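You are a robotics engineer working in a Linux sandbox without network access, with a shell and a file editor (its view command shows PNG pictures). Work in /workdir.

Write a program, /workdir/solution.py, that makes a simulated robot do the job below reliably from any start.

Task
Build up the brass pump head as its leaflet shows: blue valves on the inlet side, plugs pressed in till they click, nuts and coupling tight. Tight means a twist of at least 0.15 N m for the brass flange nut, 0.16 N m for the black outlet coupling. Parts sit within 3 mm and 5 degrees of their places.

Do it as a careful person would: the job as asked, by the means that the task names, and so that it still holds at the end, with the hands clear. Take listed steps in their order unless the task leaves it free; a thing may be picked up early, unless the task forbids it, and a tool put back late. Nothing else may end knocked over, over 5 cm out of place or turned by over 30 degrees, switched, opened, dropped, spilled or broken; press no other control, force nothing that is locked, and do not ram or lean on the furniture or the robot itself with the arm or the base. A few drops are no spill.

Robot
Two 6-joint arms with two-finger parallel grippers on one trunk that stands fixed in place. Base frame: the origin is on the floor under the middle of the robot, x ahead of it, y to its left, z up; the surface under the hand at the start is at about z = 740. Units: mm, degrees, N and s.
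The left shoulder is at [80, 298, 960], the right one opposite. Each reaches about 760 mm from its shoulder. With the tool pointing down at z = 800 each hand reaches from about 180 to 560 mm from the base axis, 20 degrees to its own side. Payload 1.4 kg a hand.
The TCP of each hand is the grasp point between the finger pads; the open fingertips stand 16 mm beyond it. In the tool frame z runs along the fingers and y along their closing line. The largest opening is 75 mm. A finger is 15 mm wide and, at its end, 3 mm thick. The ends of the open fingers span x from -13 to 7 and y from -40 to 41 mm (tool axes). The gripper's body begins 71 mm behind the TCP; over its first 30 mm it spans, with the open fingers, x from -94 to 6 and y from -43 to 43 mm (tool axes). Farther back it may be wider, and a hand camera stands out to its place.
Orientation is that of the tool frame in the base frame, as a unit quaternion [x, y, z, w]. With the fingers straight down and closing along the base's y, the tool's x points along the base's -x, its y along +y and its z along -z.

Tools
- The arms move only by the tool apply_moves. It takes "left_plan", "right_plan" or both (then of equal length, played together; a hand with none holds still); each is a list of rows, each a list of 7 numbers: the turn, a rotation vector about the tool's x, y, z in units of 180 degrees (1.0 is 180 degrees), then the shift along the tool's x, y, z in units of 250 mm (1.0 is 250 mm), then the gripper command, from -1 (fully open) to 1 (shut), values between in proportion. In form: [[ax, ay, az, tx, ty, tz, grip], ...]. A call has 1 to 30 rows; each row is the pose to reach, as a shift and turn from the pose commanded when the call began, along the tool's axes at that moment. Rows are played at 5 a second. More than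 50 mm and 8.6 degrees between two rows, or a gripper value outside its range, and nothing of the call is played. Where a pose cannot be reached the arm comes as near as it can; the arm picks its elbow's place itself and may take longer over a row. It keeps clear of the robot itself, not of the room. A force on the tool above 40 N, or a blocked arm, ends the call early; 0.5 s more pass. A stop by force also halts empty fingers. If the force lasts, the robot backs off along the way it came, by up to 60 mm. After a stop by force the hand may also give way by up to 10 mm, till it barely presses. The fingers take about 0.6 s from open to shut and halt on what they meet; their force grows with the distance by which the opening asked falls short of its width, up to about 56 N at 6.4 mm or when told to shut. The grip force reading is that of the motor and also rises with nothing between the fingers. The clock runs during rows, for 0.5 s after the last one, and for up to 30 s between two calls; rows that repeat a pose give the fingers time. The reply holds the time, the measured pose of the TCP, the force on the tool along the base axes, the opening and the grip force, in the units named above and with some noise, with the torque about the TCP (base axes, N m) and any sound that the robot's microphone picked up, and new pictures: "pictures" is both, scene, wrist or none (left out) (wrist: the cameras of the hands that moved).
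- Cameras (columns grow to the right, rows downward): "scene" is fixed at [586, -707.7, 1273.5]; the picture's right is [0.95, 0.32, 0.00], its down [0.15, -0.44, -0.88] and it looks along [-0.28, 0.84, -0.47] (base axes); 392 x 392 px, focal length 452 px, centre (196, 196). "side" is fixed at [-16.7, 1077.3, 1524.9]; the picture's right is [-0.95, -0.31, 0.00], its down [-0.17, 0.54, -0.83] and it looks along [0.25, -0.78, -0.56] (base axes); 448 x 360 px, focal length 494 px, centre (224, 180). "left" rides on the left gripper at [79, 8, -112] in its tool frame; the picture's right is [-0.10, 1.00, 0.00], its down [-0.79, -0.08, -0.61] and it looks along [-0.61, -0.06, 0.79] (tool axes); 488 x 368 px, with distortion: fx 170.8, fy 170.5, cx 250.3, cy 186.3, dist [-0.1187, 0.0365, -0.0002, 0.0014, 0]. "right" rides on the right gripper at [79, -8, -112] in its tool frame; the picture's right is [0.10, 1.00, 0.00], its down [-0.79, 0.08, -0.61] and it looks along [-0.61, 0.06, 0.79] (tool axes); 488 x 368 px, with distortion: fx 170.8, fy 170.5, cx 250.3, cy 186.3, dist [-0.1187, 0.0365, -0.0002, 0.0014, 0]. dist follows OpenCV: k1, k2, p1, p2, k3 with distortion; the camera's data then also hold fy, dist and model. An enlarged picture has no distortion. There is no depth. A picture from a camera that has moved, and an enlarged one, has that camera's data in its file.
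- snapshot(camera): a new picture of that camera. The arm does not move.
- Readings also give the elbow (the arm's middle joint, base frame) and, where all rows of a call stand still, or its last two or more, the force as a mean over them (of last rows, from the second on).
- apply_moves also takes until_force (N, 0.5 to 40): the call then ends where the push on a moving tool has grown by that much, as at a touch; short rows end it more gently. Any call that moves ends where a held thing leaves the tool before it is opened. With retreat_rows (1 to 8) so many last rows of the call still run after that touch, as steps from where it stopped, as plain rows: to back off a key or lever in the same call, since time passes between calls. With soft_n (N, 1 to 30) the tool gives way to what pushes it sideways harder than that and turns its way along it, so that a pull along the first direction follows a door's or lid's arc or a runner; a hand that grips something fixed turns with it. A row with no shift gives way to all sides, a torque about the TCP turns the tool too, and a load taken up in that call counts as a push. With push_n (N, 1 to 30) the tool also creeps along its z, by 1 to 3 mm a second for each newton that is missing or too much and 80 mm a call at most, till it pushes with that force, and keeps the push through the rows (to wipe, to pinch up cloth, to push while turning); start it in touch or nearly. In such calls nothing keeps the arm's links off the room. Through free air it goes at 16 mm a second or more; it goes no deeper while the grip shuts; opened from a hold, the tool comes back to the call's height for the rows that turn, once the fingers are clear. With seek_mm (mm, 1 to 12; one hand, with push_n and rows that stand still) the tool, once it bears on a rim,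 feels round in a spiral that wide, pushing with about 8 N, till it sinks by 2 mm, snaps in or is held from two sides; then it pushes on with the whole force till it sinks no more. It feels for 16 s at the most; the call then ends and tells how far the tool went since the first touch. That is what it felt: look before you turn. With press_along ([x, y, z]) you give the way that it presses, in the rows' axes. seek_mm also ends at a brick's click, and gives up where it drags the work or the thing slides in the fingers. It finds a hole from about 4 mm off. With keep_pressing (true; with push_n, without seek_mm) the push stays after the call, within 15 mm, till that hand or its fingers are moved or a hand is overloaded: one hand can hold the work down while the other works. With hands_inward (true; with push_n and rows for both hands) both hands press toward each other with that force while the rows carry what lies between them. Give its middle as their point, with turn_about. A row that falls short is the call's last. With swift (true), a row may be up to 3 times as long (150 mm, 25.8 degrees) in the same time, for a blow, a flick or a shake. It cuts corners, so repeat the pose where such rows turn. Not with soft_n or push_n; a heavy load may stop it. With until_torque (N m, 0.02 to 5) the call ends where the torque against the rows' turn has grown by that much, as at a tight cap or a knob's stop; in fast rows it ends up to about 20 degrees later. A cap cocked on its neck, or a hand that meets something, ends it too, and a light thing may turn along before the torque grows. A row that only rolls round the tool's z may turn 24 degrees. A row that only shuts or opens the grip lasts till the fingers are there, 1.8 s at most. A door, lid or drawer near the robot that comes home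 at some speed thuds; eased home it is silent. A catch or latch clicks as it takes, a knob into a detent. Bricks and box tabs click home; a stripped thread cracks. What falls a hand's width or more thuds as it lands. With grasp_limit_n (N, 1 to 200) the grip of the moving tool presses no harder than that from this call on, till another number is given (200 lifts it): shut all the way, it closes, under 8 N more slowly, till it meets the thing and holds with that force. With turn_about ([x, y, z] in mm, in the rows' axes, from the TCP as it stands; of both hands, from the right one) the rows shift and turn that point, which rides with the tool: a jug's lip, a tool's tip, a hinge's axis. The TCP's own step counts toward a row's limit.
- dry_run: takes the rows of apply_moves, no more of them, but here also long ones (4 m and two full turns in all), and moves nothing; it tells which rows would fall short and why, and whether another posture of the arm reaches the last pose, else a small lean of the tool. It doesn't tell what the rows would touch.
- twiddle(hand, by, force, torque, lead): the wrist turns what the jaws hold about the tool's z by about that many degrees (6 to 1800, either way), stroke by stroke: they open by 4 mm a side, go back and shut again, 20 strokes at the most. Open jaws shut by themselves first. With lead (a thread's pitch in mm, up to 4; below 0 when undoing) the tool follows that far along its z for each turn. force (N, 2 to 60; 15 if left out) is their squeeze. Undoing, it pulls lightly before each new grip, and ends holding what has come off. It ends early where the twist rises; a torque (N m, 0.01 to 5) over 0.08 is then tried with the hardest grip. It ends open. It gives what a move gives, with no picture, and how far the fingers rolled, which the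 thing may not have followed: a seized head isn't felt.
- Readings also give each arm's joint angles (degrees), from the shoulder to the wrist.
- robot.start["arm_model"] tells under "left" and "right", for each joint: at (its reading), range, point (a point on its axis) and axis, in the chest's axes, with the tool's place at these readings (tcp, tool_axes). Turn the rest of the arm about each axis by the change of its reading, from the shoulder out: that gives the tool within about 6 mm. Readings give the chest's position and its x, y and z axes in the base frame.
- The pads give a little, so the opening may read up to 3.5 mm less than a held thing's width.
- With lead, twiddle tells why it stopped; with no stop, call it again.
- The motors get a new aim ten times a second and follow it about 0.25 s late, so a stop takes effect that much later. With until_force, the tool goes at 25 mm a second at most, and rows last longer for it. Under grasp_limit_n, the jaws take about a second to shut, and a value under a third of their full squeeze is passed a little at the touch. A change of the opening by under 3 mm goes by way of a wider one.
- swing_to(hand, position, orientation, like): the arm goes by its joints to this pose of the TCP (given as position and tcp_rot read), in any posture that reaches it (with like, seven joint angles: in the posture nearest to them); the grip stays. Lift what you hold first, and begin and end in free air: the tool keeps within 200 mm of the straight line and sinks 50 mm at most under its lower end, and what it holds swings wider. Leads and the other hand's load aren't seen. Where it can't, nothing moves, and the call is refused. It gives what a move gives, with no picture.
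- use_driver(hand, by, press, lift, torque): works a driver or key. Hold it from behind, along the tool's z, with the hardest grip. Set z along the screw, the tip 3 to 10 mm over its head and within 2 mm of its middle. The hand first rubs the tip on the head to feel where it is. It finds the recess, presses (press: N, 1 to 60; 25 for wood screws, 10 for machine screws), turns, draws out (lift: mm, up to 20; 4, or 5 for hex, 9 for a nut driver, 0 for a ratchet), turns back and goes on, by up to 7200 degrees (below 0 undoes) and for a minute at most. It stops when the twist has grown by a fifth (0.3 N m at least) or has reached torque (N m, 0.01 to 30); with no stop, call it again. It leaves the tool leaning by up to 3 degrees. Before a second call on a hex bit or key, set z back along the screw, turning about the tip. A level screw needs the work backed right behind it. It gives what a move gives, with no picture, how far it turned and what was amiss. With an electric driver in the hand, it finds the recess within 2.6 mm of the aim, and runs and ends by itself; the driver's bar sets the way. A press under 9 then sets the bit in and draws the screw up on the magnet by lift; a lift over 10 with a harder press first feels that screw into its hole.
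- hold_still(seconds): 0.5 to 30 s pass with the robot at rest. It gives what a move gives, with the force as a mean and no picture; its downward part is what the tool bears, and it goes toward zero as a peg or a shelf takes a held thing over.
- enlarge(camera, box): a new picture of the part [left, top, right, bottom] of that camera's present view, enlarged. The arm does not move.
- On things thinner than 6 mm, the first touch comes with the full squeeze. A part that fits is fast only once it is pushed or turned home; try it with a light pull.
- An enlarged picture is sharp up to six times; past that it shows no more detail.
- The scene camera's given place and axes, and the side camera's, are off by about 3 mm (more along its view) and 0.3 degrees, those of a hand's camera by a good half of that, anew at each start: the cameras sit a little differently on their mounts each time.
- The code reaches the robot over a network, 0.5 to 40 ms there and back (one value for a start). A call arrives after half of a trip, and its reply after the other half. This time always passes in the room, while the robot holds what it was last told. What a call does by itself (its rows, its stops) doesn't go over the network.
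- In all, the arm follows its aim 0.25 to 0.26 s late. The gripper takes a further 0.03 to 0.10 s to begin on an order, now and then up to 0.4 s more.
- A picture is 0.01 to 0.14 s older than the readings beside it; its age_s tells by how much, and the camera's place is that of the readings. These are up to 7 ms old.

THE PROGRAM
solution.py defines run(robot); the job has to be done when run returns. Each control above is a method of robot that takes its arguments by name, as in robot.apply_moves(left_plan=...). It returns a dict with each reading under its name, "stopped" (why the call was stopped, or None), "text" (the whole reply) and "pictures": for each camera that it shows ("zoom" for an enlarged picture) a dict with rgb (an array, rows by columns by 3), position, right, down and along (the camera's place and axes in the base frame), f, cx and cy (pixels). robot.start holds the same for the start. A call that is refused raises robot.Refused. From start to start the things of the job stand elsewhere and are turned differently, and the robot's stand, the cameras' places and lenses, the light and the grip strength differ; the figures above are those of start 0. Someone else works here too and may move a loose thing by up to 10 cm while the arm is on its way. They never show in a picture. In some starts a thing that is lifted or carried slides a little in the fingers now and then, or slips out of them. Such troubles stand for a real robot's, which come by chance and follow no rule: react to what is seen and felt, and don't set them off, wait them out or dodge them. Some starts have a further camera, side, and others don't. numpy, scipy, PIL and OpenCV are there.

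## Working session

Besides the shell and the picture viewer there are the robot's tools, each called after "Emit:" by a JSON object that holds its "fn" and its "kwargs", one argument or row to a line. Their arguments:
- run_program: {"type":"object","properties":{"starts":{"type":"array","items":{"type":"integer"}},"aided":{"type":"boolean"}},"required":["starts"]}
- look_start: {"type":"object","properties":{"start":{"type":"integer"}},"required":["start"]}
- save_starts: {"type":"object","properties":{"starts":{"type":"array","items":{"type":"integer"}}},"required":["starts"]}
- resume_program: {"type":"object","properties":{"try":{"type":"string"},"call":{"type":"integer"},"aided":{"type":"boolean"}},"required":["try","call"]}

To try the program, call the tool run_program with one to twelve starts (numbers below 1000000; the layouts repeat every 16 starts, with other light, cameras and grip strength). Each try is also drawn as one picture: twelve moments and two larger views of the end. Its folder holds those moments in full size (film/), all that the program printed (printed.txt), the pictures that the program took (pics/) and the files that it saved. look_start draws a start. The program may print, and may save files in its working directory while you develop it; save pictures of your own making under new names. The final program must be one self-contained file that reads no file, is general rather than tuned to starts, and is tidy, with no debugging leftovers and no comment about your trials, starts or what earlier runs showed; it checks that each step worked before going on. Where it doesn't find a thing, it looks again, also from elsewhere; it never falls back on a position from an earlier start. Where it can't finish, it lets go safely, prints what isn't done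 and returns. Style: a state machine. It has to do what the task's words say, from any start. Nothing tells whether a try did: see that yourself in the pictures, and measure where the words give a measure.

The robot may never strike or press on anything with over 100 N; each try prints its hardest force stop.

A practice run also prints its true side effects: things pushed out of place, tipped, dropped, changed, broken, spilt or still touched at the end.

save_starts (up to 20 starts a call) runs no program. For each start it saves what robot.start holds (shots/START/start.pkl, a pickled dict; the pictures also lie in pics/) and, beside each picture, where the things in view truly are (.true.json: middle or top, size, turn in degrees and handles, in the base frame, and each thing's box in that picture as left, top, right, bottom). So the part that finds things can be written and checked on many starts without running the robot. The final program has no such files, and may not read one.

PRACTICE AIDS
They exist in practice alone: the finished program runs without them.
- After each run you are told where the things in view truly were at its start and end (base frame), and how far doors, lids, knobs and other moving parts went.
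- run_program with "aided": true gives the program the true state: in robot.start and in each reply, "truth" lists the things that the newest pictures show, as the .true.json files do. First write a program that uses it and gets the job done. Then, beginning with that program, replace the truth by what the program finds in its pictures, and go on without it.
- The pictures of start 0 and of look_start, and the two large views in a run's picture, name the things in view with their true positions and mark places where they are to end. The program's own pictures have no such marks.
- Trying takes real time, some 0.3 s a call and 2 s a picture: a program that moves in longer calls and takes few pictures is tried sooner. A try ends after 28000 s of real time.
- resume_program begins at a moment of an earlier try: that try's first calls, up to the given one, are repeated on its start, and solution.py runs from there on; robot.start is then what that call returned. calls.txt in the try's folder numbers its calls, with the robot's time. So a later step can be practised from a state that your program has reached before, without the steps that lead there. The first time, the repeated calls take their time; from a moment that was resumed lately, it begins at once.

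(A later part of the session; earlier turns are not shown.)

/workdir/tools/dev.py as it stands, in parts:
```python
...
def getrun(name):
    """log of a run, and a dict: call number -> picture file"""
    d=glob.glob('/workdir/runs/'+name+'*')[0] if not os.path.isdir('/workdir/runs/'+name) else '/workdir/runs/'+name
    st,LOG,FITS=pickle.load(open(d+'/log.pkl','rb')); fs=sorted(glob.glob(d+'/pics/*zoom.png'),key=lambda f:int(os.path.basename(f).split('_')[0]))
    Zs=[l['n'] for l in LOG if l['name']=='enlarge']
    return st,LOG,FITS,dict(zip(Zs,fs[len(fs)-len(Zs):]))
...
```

```bash
cd /workdir && cat src/b_shapes.py src/c_vision.py
```

```text
# ----------------------------------------------------------------------------------------------
# Shapes of the pump head, its parts and the gripper
# ----------------------------------------------------------------------------------------------

MAT, PLATE, BRASS, RED, BLUE, BLACK, STEEL, WOOD, ANY = range(9)
FACETS = 16
FAR = 25.0    # gaps are not measured beyond this
MAT_Z = 740.0


class Solid:
    """A convex body of one stuff. 'lines' names its sharp edges: top, bottom, side."""

    def moved(self, shift):
        other = copy.copy(self)
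        other.z0, other.z1, other.at = self.z0 + shift[2], self.z1 + shift[2], self.at + shift * (X + Y)
        other.offsets, other.corners = self.offsets + self.normals @ shift, self.corners + shift
        other.holes = [(x + shift[0], y + shift[1], r) for x, y, r in self.holes]
        return other


class Round(Solid):
    """An upright cylinder or cone stump."""

    def __init__(self, stuff, z0, z1, r0, r1=None, at=(0, 0), lines="tbs", holes=()):
        self.stuff, self.z0, self.z1, self.lines, self.holes = stuff, z0, z1, lines, holes
        self.r0, self.r1, self.at = r0, r0 if r1 is None else r1, np.r_[at, 0.0]
        self.slope = (self.r0 - self.r1) / (z1 - z0)
        inset = math.cos(math.pi / FACETS)
        sides = ring(FACETS) + self.slope * inset * Z
        self.normals = np.r_[sides, [Z, -Z]]
        self.offsets = np.r_[sides @ (self.at + z0 * Z) + r0 * inset, z1, -z0]
        self.corners = self.at + np.r_[ring(FACETS) * r0 + z0 * Z, ring(FACETS) * self.r1 + z1 * Z]

    def edges(self, eye, step):
        if "t" in self.lines:
            yield circle_samples(self.at + self.z1 * Z, self.r1, step)
        if "b" in self.lines:
            yield circle_samples(self.at + self.z0 * Z, self.r0, step)
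        to_eye = eye - self.at
        cosine = (self.r0 - self.slope * (eye[2] - self.z0)) / (norm(to_eye[:2]) + 1e-9)
        if "s" in self.lines and abs(cosine) < 1:
            for sign in (-1, 1):
                out = ring(1, math.atan2(to_eye[1], to_eye[0]) + sign * math.acos(cosine))[0]
                yield line_samples(self.at + out * self.r0 + self.z0 * Z,
                                   self.at + out * self.r1 + self.z1 * Z, step)


class Prism(Solid):
    """An upright prism over a convex outline that runs anticlockwise."""

    def __init__(self, stuff, z0, z1, outline, lines="tbs", holes=()):
        self.stuff, self.z0, self.z1, self.lines, self.holes = stuff, z0, z1, lines, holes
        self.at = np.c_[np.array(outline, float)[:, :2], np.zeros(len(outline))]
        sides = unit(np.cross(np.roll(self.at, -1, 0) - self.at, Z))
        repeat = np.arange(FACETS) % len(sides)
        self.normals = np.r_[sides[repeat], [Z, -Z]]
        self.offsets = np.r_[(sides * self.at).sum(1)[repeat], z1, -z0]
        self.corners = np.r_[self.at + z0 * Z, self.at + z1 * Z]

    def edges(self, eye, step):
        for a, b in zip(self.at, np.roll(self.at, -1, 0)):
            if "t" in self.lines:
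                yield line_samples(a + self.z1 * Z, b + self.z1 * Z, step)
            if "b" in self.lines:
                yield line_samples(a + self.z0 * Z, b + self.z0 * Z, step)
            if "s" in self.lines:
                yield line_samples(a + self.z0 * Z, a + self.z1 * Z, step)


def box(stuff, x0, x1, y0, y1, z0, z1, **more):
    return Prism(stuff, z0, z1, [(x0, y0), (x1, y0), (x1, y1), (x0, y1)], **more)


def circle_samples(centre, radius, step):
    out = ring(max(10, round(2 * math.pi * radius / step)))
    return centre + radius * out, np.cross(Z, out)


def line_samples(a, b, step):
    n = max(1, round(norm(b - a) / step))
    return a + np.outer((np.arange(n) + 0.5) / n, b - a), np.tile(unit(b - a), (n, 1))


class Shape:
    """A union of convex solids."""

    def __init__(self, solids):
        self.solids = solids
        self.normals = np.array([s.normals for s in solids], np.float32)
        self.offsets = np.array([s.offsets for s in solids], np.float32)
        self.stuffs = np.array([s.stuff for s in solids])
        self.centres = np.array([s.corners.mean(0) for s in solids])
        self.radii = np.array([norm(s.corners - s.corners.mean(0), axis=1).max() for s in solids])
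        self.corners = np.concatenate([s.corners for s in solids])
        self.middle = (self.corners.min(0) + self.corners.max(0)) / 2
        self.radius = norm(self.corners - self.middle, axis=1).max()
        self.height = self.corners[:, 2].max()

    def edges(self, eye, step):
        """Points on the sharp edges and on the outline as seen from eye, with their tangents."""
        found = [e for s in self.solids for e in s.edges(eye, step)]
        found += [circle_samples(np.array([x, y, s.z1]), r, step * 0.7)
                  for s in self.solids for x, y, r in s.holes]
        return tuple(np.concatenate(column) for column in zip(*found))

    def cast(self, eye, rays):
        """Distance and stuff of the first hit of each unit ray; inf and MAT where there is none."""
        to_centres = self.centres - eye
        miss = (to_centres ** 2).sum(1) - (rays @ to_centres.T) ** 2
        ray, solid = np.nonzero(miss < self.radii ** 2)
        rate = np.einsum("nk,npk->np", rays[ray].astype(np.float32), self.normals[solid]) + 1e-9
        reach = (self.offsets - self.normals @ eye)[solid] / rate
        enter = np.where(rate < 0, reach, 0).max(1, initial=0)
        leave = np.where(rate > 0, reach, np.inf).min(1, initial=np.inf)
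        hits = np.full(miss.shape, np.inf)
        hits[ray, solid] = np.where(enter < leave, enter, np.inf)
        distance = hits.min(1)
        return distance, np.where(np.isfinite(distance), self.stuffs[hits.argmin(1)], MAT)

    def gaps(self, centres, radii):
        """How far each ball of a stack of clouds is from the shape, up to FAR."""
        clouds = len(centres)
        centres, radii = centres.reshape(-1, 3), np.tile(radii, clouds)
        gaps = np.full(len(centres), FAR)
        near = np.flatnonzero(box_distance(centres, self.corners) < radii + FAR)
        for solid in self.solids if len(near) else ():
            k = near[box_distance(centres[near], solid.corners) < radii[near] + gaps[near]]
            beyond = centres[k] @ solid.normals.T - solid.offsets
            aside, over = beyond[:, :-2].max(1), beyond[:, -2:].max(1)
            distance = np.where((aside > 0) & (over > 0), np.hypot(aside, over), np.maximum(aside, over))
            gaps[k] = np.minimum(gaps[k], distance - radii[k])
        return gaps.reshape(clouds, -1)


def box_distance(points, corners):
    beyond = np.maximum(corners.min(0) - points, points - corners.max(0))
    return np.maximum(np.maximum(beyond[:, 0], beyond[:, 1]), beyond[:, 2])


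# The head's frame lies on the mat under the middle of the six ports, with x from the inlet row to
# the outlet row and the threaded outlet towards -y.
ROW_X, PORT_Y, STUD_Y = 27.0, 43.0, 76.0
PORTS = [(x, y) for x in (-ROW_X, ROW_X) for y in (-PORT_Y, 0.0, PORT_Y)]
STUDS = [(x, y) for x in (-ROW_X, ROW_X) for y in (-STUD_Y, STUD_Y)]
OUTLET = (0.0, -128.0)
PORT_TOP, STUD_TOP, OUTLET_TOP = 56.0, 89.0, 76.0
HEAD = Shape(
    [box(PLATE, -71.7, 71.7, -159.7, 121.7, 1, 7.5),
     box(BRASS, -47.1, 47.1, -91.5, 91.5, 10.5, 32.2, lines="tb"),
     box(BRASS, -16.5, 16.5, -144.5, -91.5, 10.5, 38.5, lines="tb"),
     box(ANY, -13, 13, 91.5, 116, 7.5, 36, lines=""),
     Round(BRASS, 38.5, 52.1, 15, at=OUTLET, lines="ts"),
     Round(BRASS, 52.1, 75.3, 11.8, at=OUTLET, lines="ts", holes=[(*OUTLET, 8.2)])]
    + [box(ANY, x - 3, x + 3, -64, 64, 12, 34, lines="") for x in (-45, 45)]
    + [Round(BRASS, 32.2, 47, 20.5, 17.4, at=at, lines="") for at in PORTS]
    + [Round(BRASS, 47, 55.3, 16.4, at=at, lines="ts", holes=[(*at, 11.4)]) for at in PORTS]
    + [Round(BRASS, 32.2, 48.1, 9.9, at=at, lines="ts") for at in STUDS]
    + [Round(STEEL, 48.1, 88.3, 3.75, at=at, lines="ts") for at in STUDS]
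    + [box(BLACK, x - 11, x + 11, y - 8, y + 8, 7.5, 17, lines="") for x in (-56, 56) for y in (-75, 75)]
    + [Round(STEEL, 17, 20.75, 5.6, at=(x, y), lines="t") for x in (-59, 59) for y in (-75, 75)]
    + [Round(STEEL, 7.5, 12.3, 5.6, at=(x, y), lines="t") for x in (-61, 61) for y in (-149, 111)])


def valve_shape(colour):
    return Shape([Round(ANY, 0, 2.6, 11, lines=""), Round(BLACK, 2.6, 4.9, 11, lines="tb"),
                  Round(ANY, 4.9, 6.2, 11, lines=""), Round(colour, 6.2, 10, 11),
                  Round(colour, 10, 29.3, 7, lines="ts")])


BLUE_VALVE, RED_VALVE = valve_shape(BLUE), valve_shape(RED)
PLUG = Shape([Round(ANY, 0, 2.4, 11, lines="b"), Round(BLACK, 2.4, 4.7, 11, lines="tb"),
              Round(ANY, 4.7, 8, 11, lines=""), Round(ANY, 8, 19, 14, lines="bs"),
              Round(STEEL, 19, 19.6, 14, lines="t")])
NUT = Shape([Round(BRASS, 0.2, 1.8, 11.5, lines="tb"), Prism(BRASS, 1.8, 12.5, ring(6) * 11, lines="s"),
             Round(BRASS, 12.5, 14, 9.5, lines="t", holes=[(0, 0, 4.2)])])
JETTER = Shape([Round(BRASS, 0, 4, 4.5, 7.9, lines="b"), Round(ANY, 4, 7, 7.9, lines=""),
                Round(BRASS, 7, 8.8, 7.9, lines="t"), Round(BRASS, 8.8, 13, 6.3, lines=""),
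                Round(BRASS, 13, 25, 7.9, lines="ts"),
                Round(BRASS, 25, 26, 7.9, 6.7, lines="", holes=[(0, 0, 3.2)])])
COUPLING = Shape([Round(BLACK, 0, 26, 18.2), Round(BRASS, 26, 33, 8, lines=""),
                  Round(STEEL, 33, 49, 5.8, lines="ts"),
                  Round(STEEL, 49, 50, 5.8, 5, lines="", holes=[(0, 0, 2.7)])])
COVER = Shape([box(BLACK, -15, 15, -90, 90, 0, 8, holes=[(0, y, 5) for y in (-STUD_Y, STUD_Y)])])

# One finger in the tool's frame as two convex pieces; y counts outwards from its pad.
TIP = 16.0
FINGER = [np.array([(x, y, z) for z, x0, x1, thick in levels for x in (x0, x1) for y in (0, thick)], float)
          for levels in ([(TIP, -7, 7, 3), (-14, -36, 7, 8)],
                         [(-14, -36, 7, 8), (-55, -85, 8, 22), (-72, -96, 8, 24)])]
PALM = np.array([(x, y, z) for x in (-96, 8) for y in (-46, 46) for z in (-62, -200)], float)


def gripper_pieces(width):
    """Corners of the gripper's convex pieces in the tool's frame."""
    return [(piece + Y * width / 2) * [1, side, 1] for piece in FINGER for side in (-1, 1)] + [PALM]
# ----------------------------------------------------------------------------------------------
# Seeing: colours are sorted into stuffs, and shapes are fitted first to those, then to edges
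# ----------------------------------------------------------------------------------------------


def above(value, limit, softness):
    return 0.5 + 0.5 * np.tanh((value - limit) / softness)


def camera_pose(picture):
    return Pose(picture["position"], turn(rotvec(np.c_[picture["right"], picture["down"], picture["along"]])))


def picture_box(lens, points, least=0.0):
    """The box in a camera's plain picture round points given in its frame; None if it shows none."""
    points = points[unit(points)[:, 2] > 0.45]
    if not len(points):
        return None
    flat = points[:, :2] / points[:, 2:]
    k1, k2 = lens.get("dist", (0, 0))[:2]
    square = (flat ** 2).sum(1, keepdims=True)
    pixels = flat * (1 + k1 * square + k2 * square ** 2) * lens["f"] + (lens["cx"], lens["cy"])
    middle, half = (pixels.max(0) + pixels.min(0)) / 2, np.maximum(np.ptp(pixels, axis=0), least) / 2
    low, high = np.maximum(middle - half, 0), np.minimum(middle + half, lens["rgb"].shape[1::-1])
    return np.r_[low, high].tolist() if (high - low > 10).all() else None


class View:
    """An undistorted picture; pose is where its camera is believed to be, doubt the covariance."""

    def __init__(self, picture, pose=None, doubt=spread(3, 0.3)):
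        self.pose, self.doubt = camera_pose(picture) if pose is None else pose, doubt
        self.f, self.centre = picture["f"], np.array([picture["cx"], picture["cy"]]) - 0.5
        self.rgb = np.asarray(picture["rgb"], np.float32)
        self.size = np.array(self.rgb.shape[1::-1])
        self.tone = np.log(cv2.GaussianBlur(self.rgb, (0, 0), 0.7) + 60)
        self.hidden, self.screens = np.zeros(self.rgb.shape[:2], np.uint8), []
        self.stuff = self._sort_colours()

    def _sort_colours(self):
        """How well each pixel suits each stuff, with the green mat as the white balance."""
        r, g, b = np.moveaxis(np.log(cv2.GaussianBlur(self.rgb, (0, 0), 1.0) + 8), 2, 0)
        green, warm = g - (r + b) / 2, (r - b) / 2
        on_mat = (abs(green - 0.13) < 0.04) & (abs(warm) < 0.11)
        mat_green, mat_light = 0.13, math.log(110)
        if on_mat.mean() > 0.03:
            mat_green, mat_light = np.median(green[on_mat]), np.median(g[on_mat])
            warm = warm - np.median(warm[on_mat])
        greenish = above(green, mat_green * 0.55, 0.02)
        cool, hot = above(-warm, 0.085, 0.03), above(warm, 0.11, 0.04)
        blue, red = above(-warm, 0.25, 0.05), above(-green, 0.14, 0.05) * hot
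        yellow = above(green, 0.1 * warm, 0.03)
        paint = above(green, 0.65 * warm, 0.03) * above(warm, 0.35, 0.05) * above(g, mat_light + 0.1, 0.1)
        plate, grey = cool * (1 - blue) * above(green, -0.025, 0.02), (1 - greenish) * (1 - hot)
        return np.dstack([greenish * (1 - cool) * (1 - hot), plate, hot * yellow * (1 - paint), red, blue,
                          grey * (1 - plate) * (1 - blue) * above(mat_light - g, -0.6, 0.15),
                          grey * above(warm, -0.12, 0.03), hot * (1 - yellow) * (1 - red),
                          np.zeros_like(g)]).astype(np.float32)

    def expect(self, place, covariance):
        """Where a thing should be in the camera's frame, with the camera's doubt added to its own."""
        pose = self.pose.inv @ place
        return pose, covariance + pose.inv.adjoint @ self.doubt @ pose.inv.adjoint.T

    def pixels(self, points):
        """Pixels of points given in the camera's frame."""
        return points[..., :2] / np.maximum(points[..., 2:], 1.0) * self.f + self.centre

    def rays(self, pixels):
        flat = (pixels - self.centre) / self.f
        return unit(np.concatenate([flat, np.ones_like(flat[..., :1])], -1))

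    def on_level(self, pixels, z):
        """The points at height z that these pixels show."""
        rays = self.rays(np.asarray(pixels, float)) @ self.pose.R.T
        return self.pose.p + rays * (z - self.pose.p[2]) / np.minimum(rays[..., 2:], -1e-3)

    def hide(self, corners, margin=3.0):
        """Leaves out what a convex body (in the camera's frame) covers."""
        hull = cv2.convexHull(np.clip(self.pixels(corners), -8000, 8000).astype(np.int32))
        cv2.fillConvexPoly(self.hidden, hull, 1)
        width = round(2 * margin * self.f / max(corners[:, 2].max(), 100.0))
        cv2.polylines(self.hidden, [hull], True, 1, max(1, width))

    def unscreened(self, points):
        """Which points (in the camera's frame) lie behind none of the shapes put up as screens."""
        free = np.ones(len(points), bool)
        for shape, place in self.screens:
            camera = place.inv @ self.pose
            free &= shape.cast(camera.p, unit(points) @ camera.R.T)[0] > norm(points, axis=1) - 0.8
        return free

    def index(self, pixels, border=0):
        """Row and column of pixels, and whether the picture shows them."""
        at = np.rint(pixels).astype(int)
        inside = ((at >= border) & (at < self.size - border)).all(-1)
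        at = np.clip(at, 0, self.size - 1)
        return at[..., 1], at[..., 0], inside & (self.hidden[at[..., 1], at[..., 0]] == 0)


@dataclass
class Fit:
    """A shape's pose in a camera's frame, what the picture told of it, and how well it suits."""
    pose: Pose
    information: np.ndarray
    pull: np.ndarray
    support: float
    count: int


def probes(view, shape, pose, count=700, rim=6.0):
    """Points on a shape and just outside its outline, with the stuff that each should show."""
    eye = pose.inv.p
    ahead = unit(shape.middle - eye)
    across = np.linalg.svd(ahead[None])[2][1:]
    to_corners = shape.corners - eye
    flat = np.clip(to_corners @ across.T / np.maximum(to_corners @ ahead, 1.0)[:, None], -1.5, 1.5)
    depth = norm(shape.middle - eye)
    middle, size, angle = cv2.minAreaRect(flat.astype(np.float32))
    size = np.array(size) + 2 * rim / depth
    step = math.sqrt(size.prod() / count)
    grid = np.stack(np.meshgrid(*(np.linspace(-s / 2, s / 2, round(s / step)) for s in size)), -1)
    rays = unit(ahead + (grid.reshape(-1, 2) @ turn(Z * angle * DEG)[:2, :2].T + middle) @ across)
    distance, stuff = shape.cast(eye, rays)
    return eye + rays * np.where(np.isfinite(distance), distance, depth)[:, None], stuff


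def colour_scores(view, pose, twists, points, stuff):
    """For each twist of the pose, how well the probes show their stuffs, from -1 to 1."""
    moved = points @ (pose.R @ turn(twists[:, 3:])).transpose(0, 2, 1) + (pose @ twists[:, :3])[:, None]
    row, column, shown = view.index(view.pixels(moved))
    outside = stuff == MAT
    main = np.bincount(stuff[~outside], minlength=ANY)[:ANY].argmax()
    suits = np.where(outside, view.stuff[row, column, MAT] - view.stuff[row, column, main],
                     2 * view.stuff[row, column, stuff] - 1) * shown
    inside = ~outside & (stuff != ANY)
    return suits @ (0.6 * inside / max(inside.sum(), 1) + 0.4 * outside / max(outside.sum(), 1))


def fit_colours(view, shape, pose, covariance, rounds=7, samples=160):
    """Searches round a pose for the one whose colours suit best; gives it with its score."""
    random = np.random.default_rng(0)
    scale = np.linalg.cholesky(covariance)
    mean, root, best = np.zeros(6), np.eye(6), np.zeros(6)
    for k in range(rounds):
        if k in (0, rounds // 2):
            points, stuff = probes(view, shape, pose.twisted(scale @ mean))
        tries = np.r_[[best, mean], mean + random.standard_normal((samples * (1 if k else 3), 6)) @ root.T]
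        scores = colour_scores(view, pose, tries @ scale.T, points, stuff)
        order = np.argsort(0.002 * (tries ** 2).sum(1) - scores)
        elite = tries[order[:samples // 8]]
        best, mean = elite[0], elite.mean(0)
        root = np.linalg.cholesky(1.2 * np.cov(elite.T) + 0.1 * root @ root.T)
    return pose.twisted(scale @ mean), scores[order[0]]


def visible_edges(view, shape, pose):
    """Edge points that the picture should show, their normals in it, and the stuff on each side."""
    eye = pose.inv.p
    step = max(4 * norm(shape.middle - eye) / view.f, shape.radius / 55)
    points, tangents = shape.edges(eye, min(step, shape.radius / 8))
    seen = pose @ points
    keep = view.index(view.pixels(seen), 4)[2] & (seen[:, 2] > 20) & view.unscreened(seen)
    keep[keep] = shape.cast(eye, unit(points[keep] - eye))[0] > norm(points[keep] - eye, axis=1) - 0.8
    points, tangents = points[keep], tangents[keep]
    pixels = view.pixels(pose @ points)
    along = unit(view.pixels(pose @ (points + 0.1 * tangents)) - pixels)
    normals = np.c_[-along[:, 1], along[:, 0]]
    aside = normals * np.maximum(2.0, 0.8 * view.f / seen[keep, 2:])
    sides = [shape.cast(eye, view.rays(pixels + s * aside) @ pose.R)[1] for s in (-1, 1)]
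    return points, pixels, normals, sides


def edge_candidates(view, pixels, normals, sides, reach, most=4):
    """Offsets along each normal at which the picture has a likely edge, and their weights."""
    offsets = np.arange(-reach - 1, reach + 1.1, 0.5)
    line = pixels[:, None] + normals[:, None] * offsets[:, None]
    along = np.c_[normals[:, 1], -normals[:, 0]][:, None]
    tone = sum(cv2.remap(view.tone, (line + along * t).astype(np.float32), None, cv2.INTER_CUBIC,
                         borderMode=cv2.BORDER_REPLICATE) for t in (-1.5, 0, 1.5)) / 3
    slope = np.gradient(tone, 0.5, axis=1)
    grey = slope.mean(2, keepdims=True)
    strength = norm(grey + 2 * (slope - grey), axis=2)
    before, here, after = strength[:, :-2], strength[:, 1:-1], strength[:, 2:]
    place = offsets[1:-1] + 0.25 * (after - before) / np.maximum(2 * here - before - after, 1e-6)
    near, far = (view.index(line[:, 1:-1] + normals[:, None] * s)[:2] for s in (-2.5, 2.5))
    a, b = sides[0][:, None], sides[1][:, None]
    change = view.stuff[(*near, a)] - view.stuff[(*far, a)] + view.stuff[(*far, b)] - view.stuff[(*near, b)]
    suits = np.where(a == b, 0.6, 0.15 + np.clip(change, 0, 0.85))
    weight = ((here > before) & (here >= after)) * suits * here ** 2 / (here ** 2 + 0.06 ** 2)
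    top = np.argsort(-weight, axis=1)[:, :most]
    return np.clip(np.take_along_axis(place, top, 1), -99, 99), np.take_along_axis(weight, top, 1)


def fit_edges(view, shape, start, prior, covariance, widths=((5, 3, 2, 1.5), (1.5, 1, 1))):
    """Draws a shape's edges onto the picture's, from the pose start and held by a prior.

    The shape may swell a little as a seventh unknown, so that its size isn't taken for distance.
    """
    pose, stiffness = start, np.eye(7) / 0.15 ** 2
    stiffness[:6, :6] = np.linalg.inv(covariance)
    for stage in widths:
        points, pixels, normals, sides = visible_edges(view, shape, pose)
        if len(points) < 12:
            return Fit(start, np.zeros((6, 6)), np.zeros(6), 0.0, 0)
        places, weights = edge_candidates(view, pixels, normals, sides, 2.5 * stage[0])
        seen = pose @ points
        push = np.c_[normals, -(normals * seen[:, :2]).sum(1) / seen[:, 2]] * view.f / seen[:, 2:] @ pose.R
        jacobian = np.c_[push, np.cross(points, push), (push * (points - shape.middle)).sum(1) / shape.radius]
        step, back = np.zeros(7), np.r_[pose.twist_to(prior), 0]
        for width in np.repeat(stage, 3):
            likely = weights * np.exp(-0.5 * ((places - (jacobian @ step)[:, None]) / width) ** 2)
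            total = likely.sum(1)
            target = (likely * places).sum(1) / (total + 1e-9)
            trust = total / (total + 0.15)
            weighted = jacobian.T * trust * min(1.0, 100 / len(points)) / width
            information = weighted @ jacobian
            step = np.linalg.solve(information + stiffness, weighted @ target + stiffness @ back)
        pose = pose.twisted(step[:6])
    information -= np.outer(information[6], information[6]) / (information[6, 6] + stiffness[6, 6])
    pull = weighted @ (target - jacobian @ step)
    return Fit(pose, information[:6, :6], pull[:6], trust.mean(), len(points))


def fit_shape(view, shape, prior, covariance):
    """Fits edges both from the prior and from where the colours suit, and gives the better fit."""
    starts = (prior, fit_colours(view, shape, prior, covariance)[0])
    return max((fit_edges(view, shape, start, prior, covariance) for start in starts), key=lambda fit: fit.support)
```

```bash
cd /workdir && cut -c1-190 runs/017_start41/notes.txt | head -90
```

```text
[0 0s] FIND_HEAD
[7 10s] SURVEY
[11 14s]   identify cover 0.62 [299.5 27.3 745.3] tilt 0 heading 3
[37 32s]   identify plug 0.52 [240.5 455.6 753.3] tilt 84 heading 1
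[38 32s]   identify blue valve 0.53 [326.8 455.2 749.1] tilt 78 heading 102
[45 47s]   identify cover 0.82 [206.2 -81.1 751.9] tilt 5 heading 4
[51 53s]   identify coupling 0.64 [531.2 -102.4 764.9] tilt 0 heading 0
[63 64s]   identify coupling 0.51 [394.5 -271.8 757.9] tilt 92 heading -89
[63 64s]   parts [3, 3, 6, 2, 4, 1, 1] [406.45 33.42 740.]
[63 64s] CHOOSE cover (-27.0, 0)
[63 64s]   plan left 5.06 [-53. 43. 100. 37. 2. 35.] lean 0
[63 64s] APPROACH
[69 78s]   identify plug 0.46 [303.2 -59.4 755.3] tilt 78 heading 163
[70 78s]   identify cover 0.83 [297.9 18.7 754.9] tilt 0 heading 3
[70 78s]   plan left 4.69 [-54. 42. 97. 39. 3. 34.] lean 0
[70 78s] GRASP
[72 85s]   down [0.79 1.22 -0.74]
[74 87s]   width 29.70
[76 89s]   held 0.76 [0.8 -1.5 0.4 -0.1 -0. 0.1] slid 0.77 [1.2 -1.8 1.2 -0.2 -3.3 0.2]
[76 89s] CARRY
[78 91s]   held 0.75 [0.1 -0.1 0. -0.7 -0.1 -0.] slid 0.75 [0.6 -0.2 0.3 -0.8 -4.4 -0.]
[78 91s]   sight 0.76 449 [-0.53 0.33 -1.17]
[80 93s]   held 0.75 [0. -0.1 -0. -0.1 -0.1 -0.] slid 0.75 [0.8 -0.1 0.7 0.3 -6.5 -0.]
[80 93s]   trim [0.18 0.27 0.37] [-0.37 0.69 -0.22 0.54 -1.2 -0.73]
[81 95s]   peck 0 [-1.58 1.08 -12.24] [1.04 -0.06] 0.43 -12.14
[82 96s]   in 2.49
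[88 101s]   sight 0.52 911 [0.46 -0.05 0.23]
[88 101s]   seated 0.78 234 [-0.7 0.42 18.33]
[88 101s] PUSH
[93 109s]   press 4 85.28 
[94 110s]   press 7 84.86 
[101 116s]   sight 0.52 898 [0.06 -0.2 -0.17]
[101 116s]   seated 0.80 324 [-0.7 0.3 17.92]
[101 116s] PUSH
[106 124s]   press 4 85.08 
[107 125s]   press 7 84.66 
[114 131s]   sight 0.53 901 [-0.1 -0.1 0.02]
[114 131s]   seated 0.78 241 [-0.7 0.39 18.35]
[114 131s] PUSH
[119 139s]   press 4 85.35 
[120 140s]   press 7 84.90 
[127 146s]   sight 0.53 889 [-0.08 -0.2 0.08]
[127 146s]   seated 0.79 325 [-0.67 0.37 18.87]
[127 146s] PUSH
[127 146s] FINISH
```

```bash
cd /workdir && ./py tools/show.py 017_start41 78 101 3 420 && ls runs/017_start41 runs/017_start41/film | head -40; for s in 40 44 45 46 47 32; do echo == $s; grep -E "peck|  in |seated|press 7" runs/017_start$s/notes.txt | cut -c1-120 | head -12; done
```

```text
runs/017_start41:
calls.txt
film
film.png
log.pkl
notes.txt
pics
printed.txt
snaps.pkl
solution.py

runs/017_start41/film:
00_0s.png
01_5s.png
02_27s.png
03_38s.png
04_49s.png
05_64s.png
06_78s.png
07_95s.png
08_108s.png
09_121s.png
10_144s.png
11_155s.png
== 40
[81 92s]   peck 0 [-0.6 -0.46 -13.35] [0.78 -0.29] -0.26 -12.35
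[82 94s]   in -9.59
[86 97s]   seated 0.74 224 [-0.32 -0.13 -1.53]
[106 131s]   peck 0 [-14.96 10.06 -5.06] [3.11 1.27] -0.28 -3.35
[107 133s]   in 4.79
[116 149s]   peck 1 [-8.97 3.32 -17.95] [8.35 -12.39] -0.62 1.53
[125 167s]   peck 2 [-0.06 -0.9 -2.27] [-0.38 1.23] -0.40 -0.76
[133 180s]   peck 3 [0. 1.36 -2.5] [1.17 -1.68] -0.13 0.18
[142 194s]   peck 4 [-4.28 0.28 -2.] [0.48 0.62] 0.20 -1.87
[151 210s]   peck 5 [-8.06 4.73 -7.82] [2.9 1.61] 0.46 -6.58
[152 212s]   in 1.10
[156 215s]   seated 0.25 275 [-0.42 -0.06 24.62]
== 44
[93 112s]   peck 0 [1.97 -1.11 -1.31] [-0.23 0.45] -0.04 -0.71
[100 122s]   peck 1 [0.35 -1.14 -1.11] [0.01 0.35] -0.17 -0.65
[106 130s]   peck 2 [0.23 2.85 -11.96] [0.39 -0.83] 0.49 -10.86
[107 132s]   in 3.50
[111 135s]   seated 0.81 207 [-0.84 0.53 18.82]
[117 143s]   press 7 81.24 
[122 147s]   seated 0.81 206 [-0.78 0.5 19.59]
[128 155s]   press 7 81.43 
[133 160s]   seated 0.81 207 [-0.7 0.58 19.7]
[139 168s]   press 7 81.41 
[144 172s]   seated 0.82 271 [-0.76 0.54 18.76]
== 45
[81 98s]   peck 0 [0.68 1.66 -1.06] [0.14 0.12] 0.19 -0.90
[88 108s]   peck 1 [-1.18 -0.6 -12.92] [0.95 -0.12] -0.05 -12.76
[89 109s]   in 2.94
[93 113s]   seated 0.79 203 [-1.12 0.63 20.07]
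[99 121s]   press 7 84.65 
[104 125s]   seated 0.79 199 [-1.03 0.71 19.94]
[110 134s]   press 7 84.76 
[115 138s]   seated 0.81 288 [-1.18 0.61 18.33]
[121 146s]   press 7 84.94 
[126 151s]   seated 0.81 285 [-1.34 0.47 17.64]
== 46
[83 100s]   peck 0 [-1.51 -0.27 -13.11] [0.68 -0.21] 0.37 -12.83
[84 102s]   in 3.57
[90 107s]   seated 0.80 214 [-0.71 -0.66 19.55]
[96 115s]   press 7 83.34 
[101 120s]   seated 0.80 216 [-0.69 -0.47 18.74]
[107 128s]   press 7 83.35 
[112 132s]   seated 0.81 215 [-0.7 -0.46 18.75]
[118 140s]   press 7 83.62 
[123 145s]   seated 0.82 215 [-0.78 -0.42 19.32]
== 47
[81 96s]   peck 0 [-1.1 -1.03 -12.37] [1.17 0.8] 0.07 -11.32
[82 97s]   in -9.24
[86 100s]   seated 0.77 222 [-0.46 0.55 -0.31]
== 32
[83 99s]   peck 0 [-0.38 0.54 -10.78] [0.81 -1.] -0.02 -9.45
[84 101s]   in -8.81
[88 105s]   seated 0.82 302 [0.35 0.01 -1.03]
[168 210s]   peck 0 [-0.02 2.1 -11.17] [0.56 -1.32] 0.18 -9.42
[169 211s]   in -7.64
[173 215s]   seated 0.83 256 [-0.9 -0.37 -0.4]
[229 312s]   peck 0 [-0.53 -0.66 -9.98] [1.2 0.57] -0.00 -9.98
[233 315s]   seated 0.67 69 [0.06 -0.19 -0.37]
```

View /workdir/view/a.png

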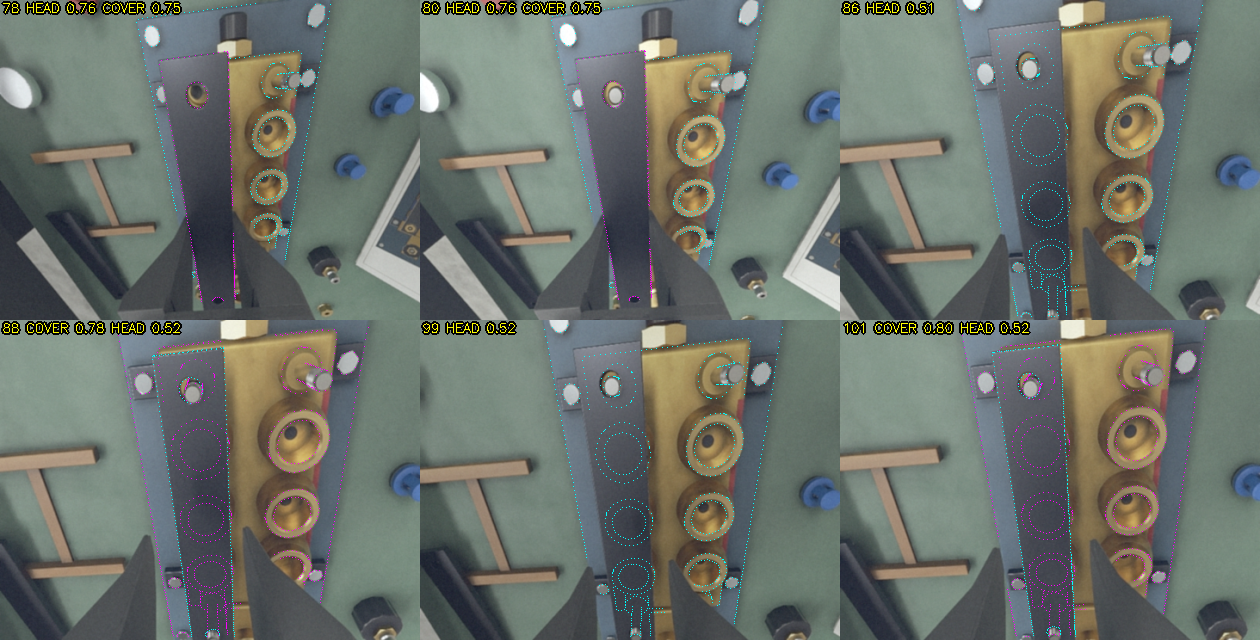

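```bash
cd /workdir && sed -n '/CHOOSE cover (27/,$p' runs/017_start40/notes.txt | cut -c1-150 | head -42; ./py tools/show.py 017_start40 100 160 4 330
```

```text
[86 97s] CHOOSE cover (27.0, 0)
[86 97s]   plan left 7.97 [-46. 46. 93. 10. -5. -1.] lean 30
[86 97s] APPROACH
[90 100s]   identify cover 0.70 [428.3 -45.5 754.8] tilt 0 heading 45
[90 100s]   plan left 8.49 [-45. 46. 93. 10. -5. -1.] lean 30
[90 100s] GRASP
[92 106s]   down [-0.52 -1.22 0.92]
[94 108s]   width 29.90
[96 110s]   held 0.73 [-0.2 -0.6 -0.2 -0.3 0.1 0.1] slid 0.73 [-0.2 -0.8 -0.3 -0.4 0.4 0.1]
[96 110s] CARRY
[98 113s]   held 0.70 [-0.1 0.3 0.2 0.3 -0. 0.2] slid 0.70 [-0.1 0.4 0.3 0.4 -0.4 0.2]
[98 113s]   sight 0.65 420 [0.37 1.94 -0.74]
[100 115s]   held 0.71 [0.1 0.2 0.3 0.1 -0.1 0.1] slid 0.71 [0.2 0.3 0.4 0.2 -1.3 0.1]
[100 115s]   sight 0.66 409 [-0.86 -1.18 0.32]
[100 115s]   trim [-17.48 6.19 0.61] [-0.24 -1.8 0.71 -4.91 0.92 0.9]
[101 118s]   trim [-15.41 8.59 -0.39] [-0.28 -0.73 -0.55 -8.41 0.48 0.33]
[102 120s]   trim [-11.3 10.36 0.72] [-0.34 -0.72 -1.36 -11.02 2.04 0.14]
[103 123s]   trim [-10.96 9.1 1.37] [-0.4 -0.72 -0.98 -13.84 2.89 0.51]
[104 126s]   trim [-10.02 9.99 1.] [-0.54 -0.04 -1.67 -15.83 3.62 0.54]
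[106 131s]   peck 0 [-14.96 10.06 -5.06] [3.11 1.27] -0.28 -3.35
[107 133s]   in 4.79
[110 136s]   held 0.35 [-0. 0.8 -0. -0.5 -0. -2.3] slid 0.60 [0.4 -7.5 -1.5 10.9 -4.3 0.]
[110 136s]   trim [-3.86 1.55 1.01] [-0.42 -0.18 -1.31 -3.19 -0.33 -0.11]
[111 139s]   trim [-4.63 2.47 0.08] [-0.25 -0.05 -0.71 -4.27 -0.38 0.5]
[112 141s]   trim [-4.98 1.73 -0.12] [-0.14 -0.06 -0.48 -5.59 -0.34 0.32]
[113 143s]   trim [-4.44 2.7 0.12] [-0.12 -0.08 -0.16 -7.19 0.02 0.32]
[114 145s]   trim [-5.59 1.89 -0.34] [-0.18 -0.07 -0.65 -8.17 -0.53 0.22]
[116 149s]   peck 1 [-8.97 3.32 -17.95] [8.35 -12.39] -0.62 1.53
[119 154s]   held 0.59 [0.2 -0.2 -0.1 -0.6 -0.3 -0.2] slid 0.59 [0.2 -0.4 -0.2 -0.7 -0.5 -0.2]
[119 154s]   trim [-10.19 1.43 0.46] [0.35 -2.37 1.41 -3.75 1.18 -0.26]
[120 157s]   trim [-6.61 6.8 0.81] [-0.01 -0.55 -0.31 -5.47 1.88 0.43]
[121 159s]   trim [-5.81 5.81 0.26] [-0.17 -0.52 -0.71 -7.17 2.39 0.22]
[122 161s]   trim [-4.99 6.69 1.05] [-0.44 -0.5 -0.6 -9.07 2.93 0.51]
[123 163s]   trim [14.31 -10.8 -1.99] [0.01 -0.19 -0.2 -4.12 1.49 0.33]
[125 167s]   peck 2 [-0.06 -0.9 -2.27] [-0.38 1.23] -0.40 -0.76
[128 170s]   held 0.57 [-0.2 0.1 0. 1.3 0.1 0.3] slid 0.60 [-0.2 -0.8 0.1 1.4 -0.4 0.2]
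[128 170s]   trim [-2.42 -0.55 0.09] [-0.27 -2.04 -1.06 -1.37 -0.95 0.61]
[129 172s]   trim [-2.39 0.76 -0.16] [-0.15 -0.77 -0.66 -1.9 -0.88 0.46]
[130 174s]   trim [-2.82 1.46 -0.08] [-0.15 -0.77 -0.22 -3.17 -0.29 0.32]
[131 176s]   trim [0.25 1.88 0.31] [-0.08 -0.78 0.11 -3.78 -0.14 0.32]
[132 178s]   trim [-0.18 0.22 -0.06] [-0.04 -0.8 -0.22 -3.47 0.04 0.32]
[133 180s]   peck 3 [0. 1.36 -2.5] [1.17 -1.68] -0.13 0.18
```

View /workdir/view/a.png

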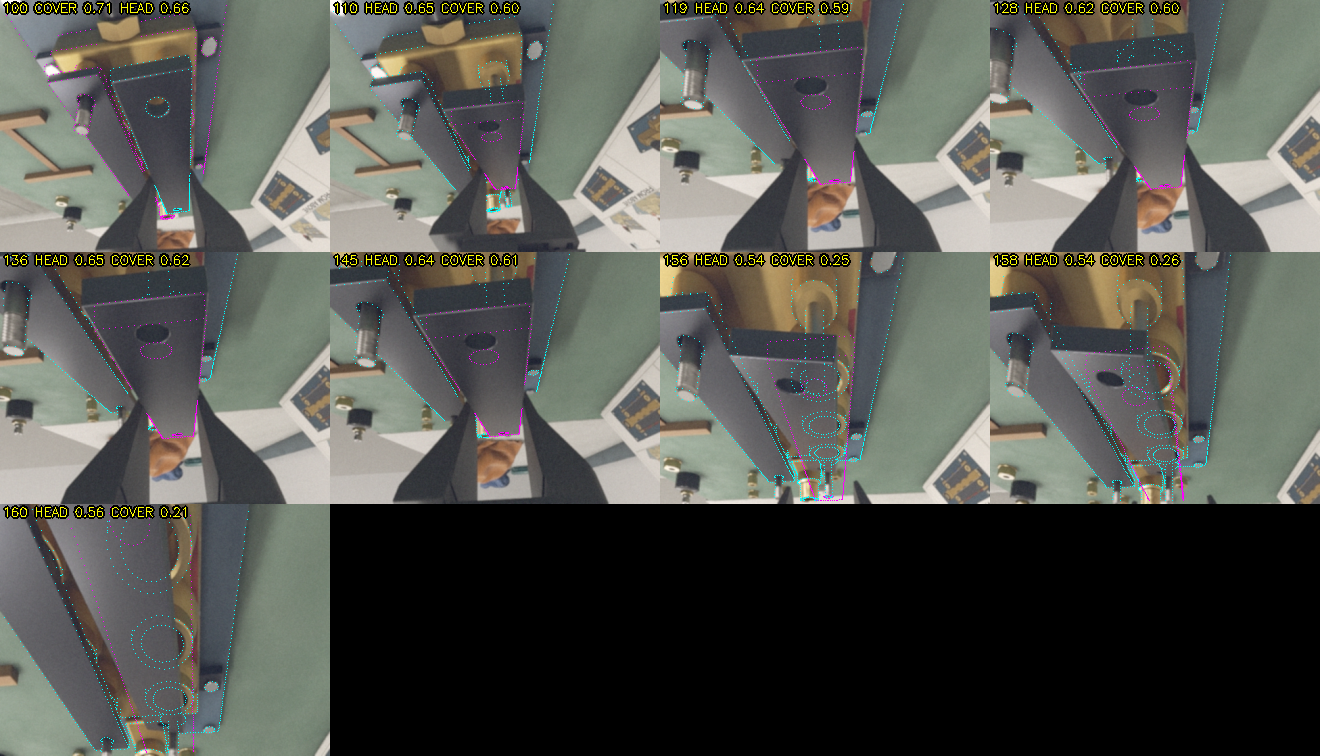

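```bash
cd /workdir && cat > /tmp/a1.py <<'E'
from dev import *
import sys
run=sys.argv[1]; a,b=int(sys.argv[2]),int(sys.argv[3])
st,LOG,FITS,files=getrun(run)
for L in LOG[a-1:b]:
    r=L['rep']
    if L['name'] in('apply_moves','swing_to'):
        side='left' if 'left_plan' in L['kw'] or L['kw'].get('hand')=='left' else 'right'
        print(L['n'],L['name'],side,len(L['kw'].get(side+'_plan',[])),np.array(r[side+'_position']),np.array(r[side+'_joint angles']),'F',np.array(r[side+'_wrist_force']),'T',np.array(r[side+'_ft_torque']),r[side+'_width'],r['stopped'] or '', r.get('heard',''))
    else: print(L['n'],L['name'])
E
./py /tmp/a1.py 017_start40 90 107; ls runs/017_start40/film
```

```text
90 enlarge
91 apply_moves left 8 [417.5 -46.3 810.7] [45.7 40.8  0.  91.3 17.6 95.1  0.6] F [0.6 0.1 2.3] T [ 0.02  0.1  -0.01] 42.8  
92 apply_moves left 10 [420.8 -47.6 766.7] [45.4 46.3  0.  93.1  9.8 94.6  0.7] F [ 0.1 -1.2  3.1] T [0.08 0.07 0.02] 42.8  
93 apply_moves left 1 [420.9 -47.8 767.1] [45.4 46.3  0.  93.1  9.7 94.6  0.7] F [-0.3  1.   1.1] T [ 0.07 -0.01 -0.02] 42.8  
94 apply_moves left 1 [420.9 -47.9 767.2] [45.5 46.3  0.  93.1  9.7 94.7  0.7] F [ 0.2 -0.7  1.1] T [ 0.15  0.05 -0.02] 29.9  
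95 apply_moves left 6 [408.5 -41.  794.3] [46.  42.4  0.  91.8 18.2 95.1  1.4] F [ 0.6  0.3 -7.4] T [-0.1  -0.03 -0.11] 29.9  
96 enlarge
97 apply_moves left 10 [552.  120.7 858.6] [ 19.4  45.    0.   71.1  37.6  82.4 -22.1] F [-6.5  2.5 -3.3] T [0.06 0.06 0.08] 29.9  
98 enlarge
99 apply_moves left 6 [544.3 119.9 843.2] [ 19.8  44.9   0.   74.6  34.9  82.4 -22.1] F [ 5.5 -0.9 -1.3] T [0.02 0.07 0.06] 29.9  
100 enlarge
101 apply_moves left 8 [546.  121.7 841.4] [ 19.7  45.    0.   75.1  34.   82.5 -23.1] F [ 0.7  0.3 -0.4] T [-0.02  0.15 -0.04] 29.9  
102 apply_moves left 9 [549.2 123.3 838.8] [ 19.4  45.    0.   76.   32.2  82.9 -22.6] F [-0.4  1.2  0.8] T [ 0.05  0.12 -0.01] 29.9  
103 apply_moves left 11 [549.2 122.6 837.1] [ 19.2  45.    0.   76.5  31.4  81.9 -21.9] F [0.3 1.4 4.7] T [0.31 0.33 0.04] 29.9  
104 apply_moves left 11 [550.4 123.5 838.4] [ 18.7  44.3   0.   77.7  30.   81.  -22.2] F [-3.9  3.1  4.7] T [0.36 0.38 0.06] 29.9  
105 apply_moves left 13 [549.8 122.7 839. ] [ 18.3  44.3   0.   77.6  30.3  79.2 -22.6] F [-5.2  4.1  7.3] T [ 0.52  0.49 -0.04] 29.7  
106 apply_moves left 8 [546.9 124.3 837.3] [ 18.3  44.4   0.   77.6  31.   79.3 -22.7] F [-4.7  2.   4.8] T [ 0.15  0.14 -0.05] 29.7  
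107 apply_moves left 7 [547.1 125.6 829.2] [ 18.2  44.6   0.   79.2  28.7  79.4 -22.7] F [-0.2  0.2  5.8] T [0.2  0.35 0.  ] 29.7  
00_0s.png
01_18s.png
02_36s.png
03_63s.png
04_85s.png
05_104s.png
06_133s.png
07_159s.png
08_199s.png
09_248s.png
10_291s.png
11_344s.png
```

```bash
cd /workdir && ./py tools/show.py 017_start40 96 100 3 450 && cp view/a.png view/b.png && cat > /tmp/a2.py <<'E'
import cv2,numpy as np
a=cv2.imread('view/b.png'); f=[cv2.imread(f'runs/017_start40/film/{n}.png') for n in('06_133s','07_159s')]
print(f[0].shape)
f=np.hstack([cv2.resize(x,(a.shape[1]//2,int(x.shape[0]*a.shape[1]/2/x.shape[1])),interpolation=cv2.INTER_CUBIC) for x in f])
cv2.imwrite('view/a.png',np.vstack([a[:,:f.shape[1]],f]))
E
./py /tmp/a2.py; sed -n '1,/CHOOSE cover (27/p' runs/017_start40/notes.txt | tail -18 | cut -c1-150
```

```text
(400, 640, 3)
[68 73s]   identify cover 0.73 [471.9 -0.6 754.4] tilt 0 heading 45
[68 73s]   plan left 7.81 [-36. 55. 74. 31. 3. 6.] lean 20
[68 73s] GRASP
[70 79s]   down [-2.87 -0.57 -0.78]
[72 81s]   width 29.70
[74 82s]   held 0.73 [-0.1 -0.5 0.9 -0.3 0. 0.1] slid 0.74 [-0.1 -0.4 1. -0.3 0. 0.1]
[74 82s] CARRY
[76 85s]   held 0.72 [0. -0.1 -0.1 -0.1 0. 0.] slid 0.72 [0. -0.1 -0.1 -0.1 0.1 0.]
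[76 85s]   sight 0.72 555 [0.18 1.14 -1.1]
[78 86s]   held 0.73 [-0. -0. 0. -0. -0. -0.] slid 0.73 [-0. -0. 0. -0.1 0.2 -0.]
[78 86s]   trim [-5.67 2.57 0.49] [-0.22 -0.2 0.89 -1.97 0.62 -0.45]
[79 89s]   trim [-0.87 0.8 -0.17] [-0.16 -0.08 -0.62 -1.41 0.35 -0.58]
[80 90s]   trim [0.09 0.13 -0.15] [-0.1 -0.08 -0.47 -1.4 0.37 -0.32]
[81 92s]   peck 0 [-0.6 -0.46 -13.35] [0.78 -0.29] -0.26 -12.35
[82 94s]   in -9.59
[86 97s]   sight 0.56 968 [0.28 0.14 0.14]
[86 97s]   seated 0.74 224 [-0.32 -0.13 -1.53]
[86 97s] CHOOSE cover (27.0, 0)
```

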